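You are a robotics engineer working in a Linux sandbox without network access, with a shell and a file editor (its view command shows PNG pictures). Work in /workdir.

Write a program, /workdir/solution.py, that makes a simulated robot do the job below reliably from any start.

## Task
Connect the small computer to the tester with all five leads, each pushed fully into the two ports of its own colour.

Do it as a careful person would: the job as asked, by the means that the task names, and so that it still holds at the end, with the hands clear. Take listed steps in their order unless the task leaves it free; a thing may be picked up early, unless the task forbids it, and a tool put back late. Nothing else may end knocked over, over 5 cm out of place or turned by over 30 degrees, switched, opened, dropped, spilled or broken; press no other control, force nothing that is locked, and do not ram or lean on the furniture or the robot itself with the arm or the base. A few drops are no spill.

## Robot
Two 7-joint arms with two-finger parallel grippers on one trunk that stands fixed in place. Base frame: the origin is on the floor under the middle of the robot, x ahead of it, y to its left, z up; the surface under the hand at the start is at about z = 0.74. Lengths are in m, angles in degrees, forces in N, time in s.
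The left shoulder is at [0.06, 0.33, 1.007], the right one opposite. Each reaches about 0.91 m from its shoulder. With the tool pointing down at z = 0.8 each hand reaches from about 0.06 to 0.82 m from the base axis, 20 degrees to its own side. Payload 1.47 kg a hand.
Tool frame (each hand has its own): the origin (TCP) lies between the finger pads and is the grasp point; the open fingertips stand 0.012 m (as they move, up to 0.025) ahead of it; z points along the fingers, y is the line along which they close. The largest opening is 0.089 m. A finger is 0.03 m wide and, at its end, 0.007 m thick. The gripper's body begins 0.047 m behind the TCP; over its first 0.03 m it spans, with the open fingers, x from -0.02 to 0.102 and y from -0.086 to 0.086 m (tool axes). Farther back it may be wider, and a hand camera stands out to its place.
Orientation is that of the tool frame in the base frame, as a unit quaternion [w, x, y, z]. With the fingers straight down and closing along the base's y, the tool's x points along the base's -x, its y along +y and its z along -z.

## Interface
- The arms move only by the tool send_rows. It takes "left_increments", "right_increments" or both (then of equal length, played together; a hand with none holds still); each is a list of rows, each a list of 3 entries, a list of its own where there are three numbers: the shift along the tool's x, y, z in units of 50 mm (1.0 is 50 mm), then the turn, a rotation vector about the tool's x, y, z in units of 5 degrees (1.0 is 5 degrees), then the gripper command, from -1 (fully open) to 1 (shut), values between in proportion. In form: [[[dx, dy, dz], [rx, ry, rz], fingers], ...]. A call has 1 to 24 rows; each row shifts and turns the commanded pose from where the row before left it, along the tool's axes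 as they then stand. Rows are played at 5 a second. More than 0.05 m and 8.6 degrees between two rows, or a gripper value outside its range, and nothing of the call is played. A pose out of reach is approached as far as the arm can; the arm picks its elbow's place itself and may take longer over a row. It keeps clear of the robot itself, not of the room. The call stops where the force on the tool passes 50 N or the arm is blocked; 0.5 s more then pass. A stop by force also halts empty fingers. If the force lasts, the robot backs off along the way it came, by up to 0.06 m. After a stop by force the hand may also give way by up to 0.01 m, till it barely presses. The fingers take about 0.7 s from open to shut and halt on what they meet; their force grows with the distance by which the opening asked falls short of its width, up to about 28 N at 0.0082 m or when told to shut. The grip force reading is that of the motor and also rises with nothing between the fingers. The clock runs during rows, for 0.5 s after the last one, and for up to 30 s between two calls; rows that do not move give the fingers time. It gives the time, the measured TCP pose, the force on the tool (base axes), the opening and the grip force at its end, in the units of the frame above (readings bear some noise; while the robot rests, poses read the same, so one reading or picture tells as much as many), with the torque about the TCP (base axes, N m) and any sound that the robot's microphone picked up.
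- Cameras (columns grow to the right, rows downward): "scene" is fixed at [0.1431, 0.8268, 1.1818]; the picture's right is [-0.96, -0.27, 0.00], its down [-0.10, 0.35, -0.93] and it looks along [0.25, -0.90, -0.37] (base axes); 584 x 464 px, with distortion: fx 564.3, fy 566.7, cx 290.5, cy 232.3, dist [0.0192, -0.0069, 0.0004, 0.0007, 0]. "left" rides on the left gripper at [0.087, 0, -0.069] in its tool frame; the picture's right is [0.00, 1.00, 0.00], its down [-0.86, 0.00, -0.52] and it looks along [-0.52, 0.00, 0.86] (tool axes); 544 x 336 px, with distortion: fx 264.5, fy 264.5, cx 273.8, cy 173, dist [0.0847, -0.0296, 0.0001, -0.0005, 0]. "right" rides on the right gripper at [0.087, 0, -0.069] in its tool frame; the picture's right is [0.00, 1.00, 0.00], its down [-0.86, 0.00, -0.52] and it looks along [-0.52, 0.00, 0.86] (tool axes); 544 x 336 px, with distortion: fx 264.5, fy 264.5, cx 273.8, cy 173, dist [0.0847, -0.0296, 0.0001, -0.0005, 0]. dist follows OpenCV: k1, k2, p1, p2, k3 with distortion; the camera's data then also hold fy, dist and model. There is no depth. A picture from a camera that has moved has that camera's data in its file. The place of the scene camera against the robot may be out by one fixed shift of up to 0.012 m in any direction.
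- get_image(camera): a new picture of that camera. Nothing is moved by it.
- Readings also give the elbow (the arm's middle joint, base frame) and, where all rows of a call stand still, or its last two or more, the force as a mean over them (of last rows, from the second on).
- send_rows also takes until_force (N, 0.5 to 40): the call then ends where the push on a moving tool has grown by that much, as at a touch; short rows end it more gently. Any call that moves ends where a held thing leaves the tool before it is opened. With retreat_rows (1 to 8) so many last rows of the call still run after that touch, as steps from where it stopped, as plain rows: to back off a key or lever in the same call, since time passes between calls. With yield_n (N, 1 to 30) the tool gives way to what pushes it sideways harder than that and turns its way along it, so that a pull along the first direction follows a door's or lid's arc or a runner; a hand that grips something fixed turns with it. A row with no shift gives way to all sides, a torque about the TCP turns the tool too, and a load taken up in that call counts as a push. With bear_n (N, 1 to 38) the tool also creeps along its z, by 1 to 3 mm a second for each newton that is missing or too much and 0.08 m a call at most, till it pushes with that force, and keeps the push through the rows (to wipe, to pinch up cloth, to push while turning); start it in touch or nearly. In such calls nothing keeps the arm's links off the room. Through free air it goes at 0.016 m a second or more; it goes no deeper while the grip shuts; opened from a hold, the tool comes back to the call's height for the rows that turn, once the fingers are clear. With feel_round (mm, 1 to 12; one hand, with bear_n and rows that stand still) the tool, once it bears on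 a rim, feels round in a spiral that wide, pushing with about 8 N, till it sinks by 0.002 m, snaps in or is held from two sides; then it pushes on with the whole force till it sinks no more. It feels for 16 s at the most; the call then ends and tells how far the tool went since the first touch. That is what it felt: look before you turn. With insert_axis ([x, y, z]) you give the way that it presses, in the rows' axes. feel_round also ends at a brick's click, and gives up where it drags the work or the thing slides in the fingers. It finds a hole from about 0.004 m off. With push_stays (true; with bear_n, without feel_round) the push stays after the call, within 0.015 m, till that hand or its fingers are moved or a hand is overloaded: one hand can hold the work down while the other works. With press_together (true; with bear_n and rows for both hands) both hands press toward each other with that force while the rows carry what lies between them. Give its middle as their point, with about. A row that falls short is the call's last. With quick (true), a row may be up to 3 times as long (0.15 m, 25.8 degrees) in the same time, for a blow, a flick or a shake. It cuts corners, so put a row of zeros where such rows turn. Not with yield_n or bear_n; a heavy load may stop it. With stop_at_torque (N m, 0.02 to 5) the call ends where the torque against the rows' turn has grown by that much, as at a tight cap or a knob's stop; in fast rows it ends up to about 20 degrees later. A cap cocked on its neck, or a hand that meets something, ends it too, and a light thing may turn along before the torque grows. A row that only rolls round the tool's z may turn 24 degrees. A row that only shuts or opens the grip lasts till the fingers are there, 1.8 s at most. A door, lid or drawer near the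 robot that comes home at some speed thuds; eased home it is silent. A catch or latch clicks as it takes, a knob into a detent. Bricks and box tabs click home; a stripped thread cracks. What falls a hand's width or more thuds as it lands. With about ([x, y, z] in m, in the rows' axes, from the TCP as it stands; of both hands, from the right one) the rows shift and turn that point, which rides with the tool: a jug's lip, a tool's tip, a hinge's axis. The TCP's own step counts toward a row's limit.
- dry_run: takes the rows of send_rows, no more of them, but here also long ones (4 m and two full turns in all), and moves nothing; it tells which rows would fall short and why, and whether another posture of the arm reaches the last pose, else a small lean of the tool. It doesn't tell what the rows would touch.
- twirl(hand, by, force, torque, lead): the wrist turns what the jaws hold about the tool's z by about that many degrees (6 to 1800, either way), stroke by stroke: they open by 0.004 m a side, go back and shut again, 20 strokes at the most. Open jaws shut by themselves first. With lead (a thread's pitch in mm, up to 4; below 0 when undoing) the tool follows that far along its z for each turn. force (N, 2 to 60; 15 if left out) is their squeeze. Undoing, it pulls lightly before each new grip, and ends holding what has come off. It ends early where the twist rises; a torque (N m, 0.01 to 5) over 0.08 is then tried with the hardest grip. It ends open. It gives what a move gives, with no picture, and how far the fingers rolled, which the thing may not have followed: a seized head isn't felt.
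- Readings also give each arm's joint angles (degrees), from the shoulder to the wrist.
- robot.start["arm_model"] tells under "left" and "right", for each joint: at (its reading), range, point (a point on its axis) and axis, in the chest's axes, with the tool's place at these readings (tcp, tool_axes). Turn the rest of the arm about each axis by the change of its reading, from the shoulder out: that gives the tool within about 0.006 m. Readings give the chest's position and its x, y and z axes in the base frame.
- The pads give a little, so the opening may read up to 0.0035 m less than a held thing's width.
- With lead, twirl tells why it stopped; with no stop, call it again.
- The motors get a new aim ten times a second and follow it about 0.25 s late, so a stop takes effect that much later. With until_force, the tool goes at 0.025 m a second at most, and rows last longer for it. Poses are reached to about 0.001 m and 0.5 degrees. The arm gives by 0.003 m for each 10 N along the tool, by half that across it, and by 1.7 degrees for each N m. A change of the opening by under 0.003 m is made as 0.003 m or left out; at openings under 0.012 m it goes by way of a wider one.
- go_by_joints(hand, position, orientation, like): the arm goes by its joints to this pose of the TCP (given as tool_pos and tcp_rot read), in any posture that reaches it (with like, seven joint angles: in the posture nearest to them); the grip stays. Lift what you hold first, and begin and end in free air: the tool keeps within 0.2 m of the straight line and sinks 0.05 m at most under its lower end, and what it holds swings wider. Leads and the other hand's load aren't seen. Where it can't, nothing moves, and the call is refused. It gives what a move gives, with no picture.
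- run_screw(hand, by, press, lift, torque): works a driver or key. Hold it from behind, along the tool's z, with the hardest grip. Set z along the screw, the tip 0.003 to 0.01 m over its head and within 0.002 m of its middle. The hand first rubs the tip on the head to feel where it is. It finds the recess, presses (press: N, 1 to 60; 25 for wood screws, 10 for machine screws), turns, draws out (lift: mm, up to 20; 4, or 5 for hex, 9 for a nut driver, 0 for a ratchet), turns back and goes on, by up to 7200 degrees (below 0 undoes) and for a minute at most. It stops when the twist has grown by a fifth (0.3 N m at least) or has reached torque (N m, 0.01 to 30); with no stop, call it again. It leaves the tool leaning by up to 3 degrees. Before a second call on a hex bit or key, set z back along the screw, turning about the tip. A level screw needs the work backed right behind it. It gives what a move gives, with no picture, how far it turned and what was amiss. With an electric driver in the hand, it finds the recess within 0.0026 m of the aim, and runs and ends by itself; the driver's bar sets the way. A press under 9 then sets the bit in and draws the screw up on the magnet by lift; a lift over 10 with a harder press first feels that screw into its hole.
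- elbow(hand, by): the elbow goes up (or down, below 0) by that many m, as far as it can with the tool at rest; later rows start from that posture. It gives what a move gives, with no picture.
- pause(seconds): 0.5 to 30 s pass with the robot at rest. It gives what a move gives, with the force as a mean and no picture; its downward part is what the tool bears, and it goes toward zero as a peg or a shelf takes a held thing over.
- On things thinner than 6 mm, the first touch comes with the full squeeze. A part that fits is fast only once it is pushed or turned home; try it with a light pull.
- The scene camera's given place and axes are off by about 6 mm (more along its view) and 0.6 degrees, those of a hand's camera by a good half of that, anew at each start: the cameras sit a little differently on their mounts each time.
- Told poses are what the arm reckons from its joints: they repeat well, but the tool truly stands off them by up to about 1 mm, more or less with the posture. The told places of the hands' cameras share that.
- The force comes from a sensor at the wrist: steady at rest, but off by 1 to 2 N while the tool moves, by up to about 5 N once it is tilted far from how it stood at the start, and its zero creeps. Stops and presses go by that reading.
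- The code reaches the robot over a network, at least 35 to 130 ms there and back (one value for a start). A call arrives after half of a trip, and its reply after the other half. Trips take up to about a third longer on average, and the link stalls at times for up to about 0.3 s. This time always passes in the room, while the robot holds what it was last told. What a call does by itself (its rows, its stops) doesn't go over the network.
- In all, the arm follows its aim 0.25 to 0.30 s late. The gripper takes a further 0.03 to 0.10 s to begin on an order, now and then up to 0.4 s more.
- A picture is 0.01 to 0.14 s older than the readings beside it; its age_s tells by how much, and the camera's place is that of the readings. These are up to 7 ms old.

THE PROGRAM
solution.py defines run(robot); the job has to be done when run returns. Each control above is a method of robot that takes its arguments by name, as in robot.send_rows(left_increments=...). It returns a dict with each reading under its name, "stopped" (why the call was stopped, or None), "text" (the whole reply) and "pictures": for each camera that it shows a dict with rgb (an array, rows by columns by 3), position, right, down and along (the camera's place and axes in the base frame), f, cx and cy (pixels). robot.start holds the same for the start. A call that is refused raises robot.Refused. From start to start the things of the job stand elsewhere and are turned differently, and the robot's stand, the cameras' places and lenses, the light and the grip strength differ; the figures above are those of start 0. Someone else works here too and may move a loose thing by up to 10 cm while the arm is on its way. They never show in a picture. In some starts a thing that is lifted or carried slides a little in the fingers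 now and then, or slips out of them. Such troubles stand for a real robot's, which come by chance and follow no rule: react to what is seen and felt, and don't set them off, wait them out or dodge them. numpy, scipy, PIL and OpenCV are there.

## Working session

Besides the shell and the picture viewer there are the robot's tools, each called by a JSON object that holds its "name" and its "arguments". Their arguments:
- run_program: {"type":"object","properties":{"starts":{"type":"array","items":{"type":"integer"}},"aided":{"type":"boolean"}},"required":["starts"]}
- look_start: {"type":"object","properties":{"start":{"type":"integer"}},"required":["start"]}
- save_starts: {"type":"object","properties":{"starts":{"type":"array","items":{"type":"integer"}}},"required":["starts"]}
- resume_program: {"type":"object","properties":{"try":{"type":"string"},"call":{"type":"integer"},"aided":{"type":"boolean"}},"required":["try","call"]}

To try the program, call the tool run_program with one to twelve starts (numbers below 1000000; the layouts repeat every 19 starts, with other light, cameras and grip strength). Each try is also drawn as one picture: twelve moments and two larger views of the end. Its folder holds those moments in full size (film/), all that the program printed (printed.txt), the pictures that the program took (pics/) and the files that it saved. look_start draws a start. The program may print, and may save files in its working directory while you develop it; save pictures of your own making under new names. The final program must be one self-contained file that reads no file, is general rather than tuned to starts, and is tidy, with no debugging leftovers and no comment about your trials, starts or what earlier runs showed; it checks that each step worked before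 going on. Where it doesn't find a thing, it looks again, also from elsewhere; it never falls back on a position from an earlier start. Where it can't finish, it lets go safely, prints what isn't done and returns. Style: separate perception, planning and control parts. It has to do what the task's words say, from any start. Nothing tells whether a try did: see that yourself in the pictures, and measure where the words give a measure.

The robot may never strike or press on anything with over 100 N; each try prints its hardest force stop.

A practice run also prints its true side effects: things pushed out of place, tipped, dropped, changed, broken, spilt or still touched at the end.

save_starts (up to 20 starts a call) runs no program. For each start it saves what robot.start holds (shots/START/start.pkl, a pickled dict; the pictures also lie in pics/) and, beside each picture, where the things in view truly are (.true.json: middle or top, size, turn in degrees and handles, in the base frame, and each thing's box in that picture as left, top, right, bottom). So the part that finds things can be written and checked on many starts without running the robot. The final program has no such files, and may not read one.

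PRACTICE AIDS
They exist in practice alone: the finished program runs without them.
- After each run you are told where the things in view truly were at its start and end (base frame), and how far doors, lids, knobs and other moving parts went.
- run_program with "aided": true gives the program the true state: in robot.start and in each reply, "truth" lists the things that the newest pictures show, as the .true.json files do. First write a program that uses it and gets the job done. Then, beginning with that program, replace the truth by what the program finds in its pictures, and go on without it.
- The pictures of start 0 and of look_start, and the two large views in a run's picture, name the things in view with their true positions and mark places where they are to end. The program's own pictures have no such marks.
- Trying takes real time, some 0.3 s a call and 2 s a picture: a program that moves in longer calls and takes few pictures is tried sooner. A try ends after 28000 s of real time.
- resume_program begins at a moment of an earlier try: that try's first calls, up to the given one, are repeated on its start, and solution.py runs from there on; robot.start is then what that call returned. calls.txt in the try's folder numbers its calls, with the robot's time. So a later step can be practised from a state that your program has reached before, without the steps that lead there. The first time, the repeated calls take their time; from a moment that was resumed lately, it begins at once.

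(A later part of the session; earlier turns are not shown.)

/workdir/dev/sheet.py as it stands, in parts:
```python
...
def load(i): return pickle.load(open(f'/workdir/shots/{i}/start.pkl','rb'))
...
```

View /workdir/dev/out/m.png

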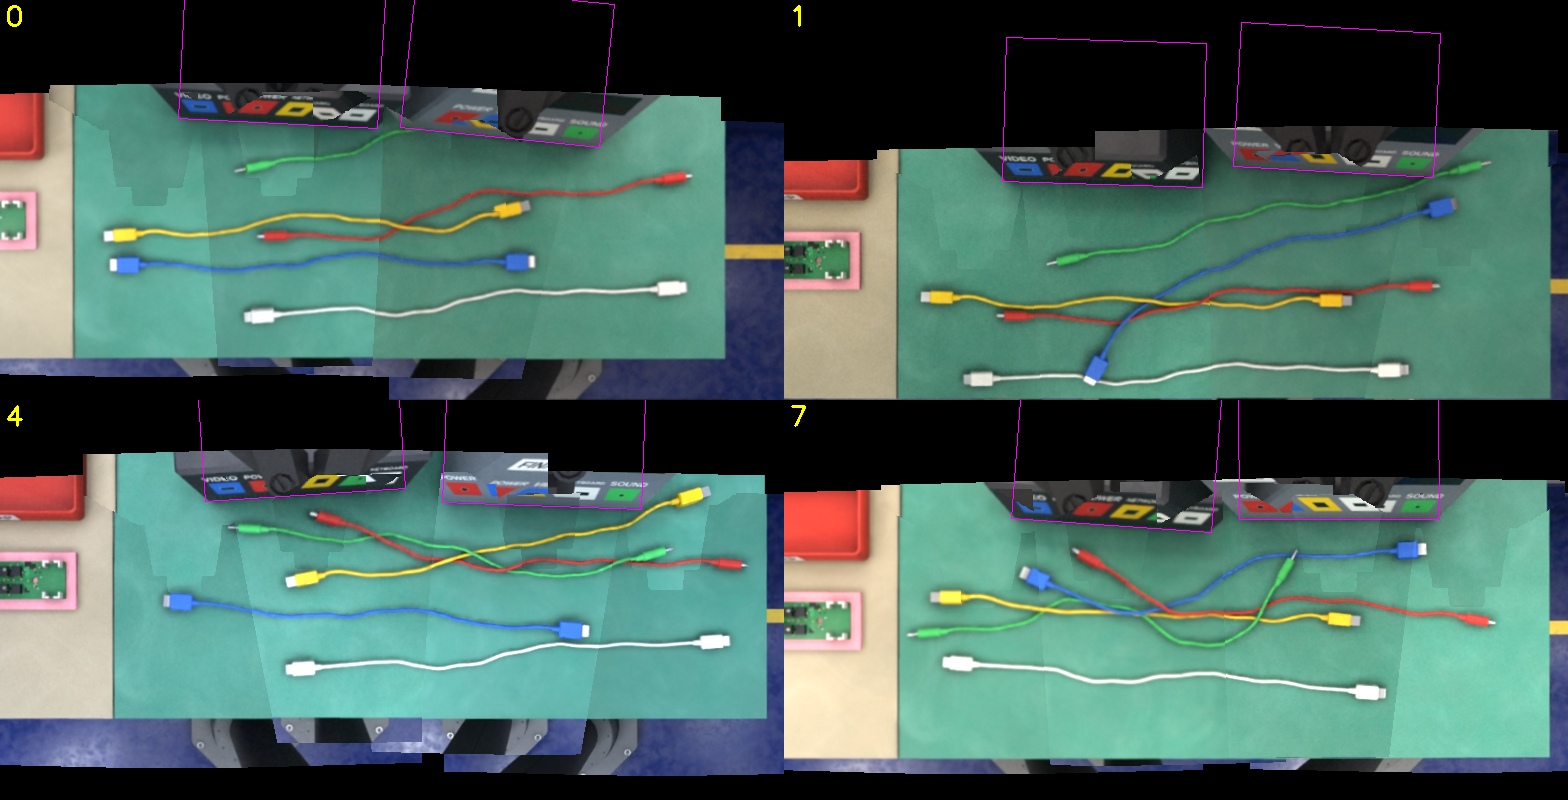

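```bash
cd /workdir && grep -v moved runs/011_start9/printed.txt | cut -c1-210; grep -v moved runs/011_start3/printed.txt | cut -c1-210; cat shots/0/pics/*scene*.true.json | python -c "
import json,sys
for t in json.load(sys.stdin)['things']: print({k:v for k,v in t.items() if k in('name','centre','size','yaw')})"
```

```text
l white COMP cl0 STOP -9.4:1,0,1 -9.2:3,0,1 -9.0:5,2,2 -8.2:6,2,2 -8.0:7,2,2 -7.9:9,3,2 -7.8:10,3,3 -6.5:9,2,1 -6.1:11,2,2 -5.6:13,2,2 -5.6:13,2,1 -5.4:15,3,2 -5.2:16,2,2 -0.7:10,1,-2* [-0.4  0.3]
l red COMP cl0  -7.9:4,1,2 -7.4:5,0,3 -7.0:6,1,2 -6.9:7,1,2 -6.8:10,1,3 -5.2:9,0,1 -4.8:11,1,2 -4.8:11,1,0 -4.7:13,1,1 -4.3:15,2,2 -3.9:16,1,2 -0.0:10,0,-1* [0.5 0.4]
l blue none cl0  -8.6:6,1,2 -8.3:9,1,4 -7.9:11,2,5 -6.6:10,2,5 -6.6:11,2,5 -6.0:13,2,6 -5.6:15,3,7 -1.3:9,2,4* [-0.2  0.6]
left nothing for ['green', 'yellow']
r red COMP cl0 STOP -11.1:0,-1,0 -11.0:4,-1,4 -9.4:4,-1,2 -8.8:6,-1,3 -8.4:5,-1,1 -8.2:6,-0,1 -7.1:8,-0,2 -6.9:8,-0,1 -6.9:8,-0,1 -6.3:11,-1,2 -6.1:12,-0,1 -5.7:15,-1,2 -5.5:15,-1,2 -1.1:9,0,-2* [0.3 0.8]
r blue COMP cl0 STOP -10.0:0,-0,1 -9.4:2,-0,1 -8.7:3,-0,1 -8.0:4,0,2 -7.6:5,0,2 -7.4:7,0,2 -7.4:8,-0,2 -6.3:9,-0,2 -6.1:10,-0,1 -5.4:12,-1,2 -5.1:14,0,3 -5.1:13,1,1 -0.8:8,1,-2* [-0.3  0.9]
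r white none cl0  -7.6:5,-0,3 -7.4:7,-0,4 -7.3:9,-1,4 -6.2:9,-1,4 -5.9:11,-0,5 -5.1:13,-1,6 -4.8:15,-1,7 -0.6:9,-1,6* [0.4 0.7]
r yellow COMP cl0  -8.3:5,0,2 -8.0:7,-2,3 -7.5:7,-1,2 -7.3:9,-0,2 -6.8:12,-0,4 -6.8:12,-0,2 -6.3:14,-0,3 -6.3:15,-0,3 -2.0:8,-0,-2* [0.3 1.1]
lost green 0.43490827083587646
right nothing for ['green']
332.0 [['blue', 'red', 'white'], ['blue', 'red', 'white', 'yellow']]
l white COMP cl0 STOP -9.9:1,0,0 -9.8:3,1,1 -9.7:4,2,2 -9.6:6,1,2 -9.5:7,1,2 -9.4:9,2,2 -9.0:10,2,3 -7.7:10,1,1 -7.3:11,2,2 -7.3:13,3,3 -7.1:13,1,1 -6.9:15,1,1 -2.4:9,-0,-1* [-0.2  0.8]
l green COMP cl0  -7.7:4,0,1 -7.6:5,1,2 -6.9:7,1,3 -6.6:7,1,2 -6.1:9,1,3 -6.0:10,1,3 -5.7:12,1,2 -5.6:12,1,3 -5.4:13,1,2 -4.8:14,2,2 -0.7:10,-0,-1* [0.4 0.7]
l red none cl0 STOP -9.1:1,1,0 -8.7:2,1,0 -8.3:6,2,3 -7.2:6,1,2 -6.9:8,3,4 -7.0:9,2,4 -6.8:12,2,7 -5.1:11,2,6 -4.9:12,2,6 -4.6:14,3,8 -4.2:16,3,8 -0.0:11,2,6* [ 0.7 -0.4]
l blue COMP cl0  -7.6:4,1,1 -6.9:5,1,2 -6.5:5,-0,1 -6.5:7,0,2 -6.2:10,1,3 -5.3:9,0,1 -4.8:10,1,2 -4.6:11,1,3 -4.4:12,1,2 -4.0:14,0,2 0.4:8,-0,-1* [ 0.5 -0.1]
left nothing for ['yellow']
r yellow COMP cl0 STOP -12.9:1,-1,2 -12.5:2,-0,1 -12.2:2,0,1 -11.5:4,-1,2 -10.4:6,-1,3 -10.3:6,-1,2 -8.0:4,-1,0 -7.8:6,-1,2 -7.5:8,-0,2 -7.3:8,0,0 -7.2:9,0,1 -6.7:11,-1,2 -6.3:13,-0,3 -5.9:14,0,2 -1.8:10,1,-0* 
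r white COMP cl0  -8.1:5,0,1 -8.1:6,-0,1 -7.7:8,0,2 -6.4:9,1,2 -6.4:9,1,1 -6.0:11,0,2 -5.6:13,0,3 -5.5:12,0,1 -5.1:14,1,2 -1.0:9,-0,-2* [-0.2 -0.3]
r green t288 cl 0 short 10.1 Fz 2 w 0.0 BAD GRIP
r green t306 cl 0 short 3.3 Fz 2 w 2.9 BAD GRIP
r red COMP cl7  -8.6:4,-0,1 -8.1:5,-0,1 -7.6:7,-0,2 -7.5:8,-1,2 -6.5:8,0,1 -6.0:10,-1,2 -5.8:11,-1,2 -5.7:12,-1,1 -5.1:14,-0,2 -4.8:15,-0,3 -0.8:8,1,-2* [0.2 0.1]
r blue none cl0 STOP -10.4:-0,-0,0 -9.8:1,0,1 -9.2:3,0,1 -8.2:4,0,4 -8.2:5,1,2 -7.8:8,-1,6 -7.7:10,-1,7 -6.4:9,-1,6 -6.0:11,-1,8 -5.4:13,-1,8 -1.0:8,-1,6* [0.3 0.9]
r green t399 cl 0 short 0.0 Fz 3 w 3.6 BAD GRIP
407.3 [['blue', 'green', 'red', 'white'], ['blue', 'red', 'white', 'yellow']]
{'name': 'white keyboard lead', 'centre': [0.323, -0.102, 0.742]}
{'name': 'white keyboard plug', 'centre': [0.306, 0.157, 0.745], 'size': [0.016, 0.009, 0.037], 'yaw': 4.0}
{'name': 'white keyboard plug', 'centre': [0.341, -0.361, 0.745], 'size': [0.016, 0.009, 0.037], 'yaw': -176.0}
{'name': 'blue video lead', 'centre': [0.371, 0.077, 0.742]}
{'name': 'blue video plug', 'centre': [0.369, 0.325, 0.745], 'size': [0.02, 0.01, 0.037], 'yaw': 1.0}
{'name': 'blue video plug', 'centre': [0.374, -0.17, 0.745], 'size': [0.02, 0.01, 0.037], 'yaw': -180.0}
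{'name': 'red power lead', 'centre': [0.44, -0.112, 0.742]}
{'name': 'red power plug', 'centre': [0.405, 0.141, 0.746], 'size': [0.012, 0.012, 0.038], 'yaw': 1.0}
{'name': 'red power plug', 'centre': [0.478, -0.367, 0.746], 'size': [0.012, 0.012, 0.038], 'yaw': -173.0}
{'name': 'yellow network lead', 'centre': [0.419, 0.082, 0.744]}
{'name': 'yellow network plug', 'centre': [0.406, 0.331, 0.747], 'size': [0.014, 0.013, 0.041], 'yaw': 4.0}
{'name': 'yellow network plug', 'centre': [0.439, -0.163, 0.747], 'size': [0.014, 0.013, 0.041], 'yaw': -166.0}
{'name': 'green sound lead', 'centre': [0.544, -0.089, 0.742]}
{'name': 'green sound plug', 'centre': [0.49, 0.167, 0.745], 'size': [0.01, 0.01, 0.042], 'yaw': 12.0}
{'name': 'green sound plug', 'centre': [0.6, -0.345, 0.745], 'size': [0.01, 0.01, 0.042], 'yaw': -168.0}
{'name': 'tester', 'centre': [0.618, -0.155, 0.8], 'size': [0.25, 0.18, 0.12], 'yaw': -96.0}
```

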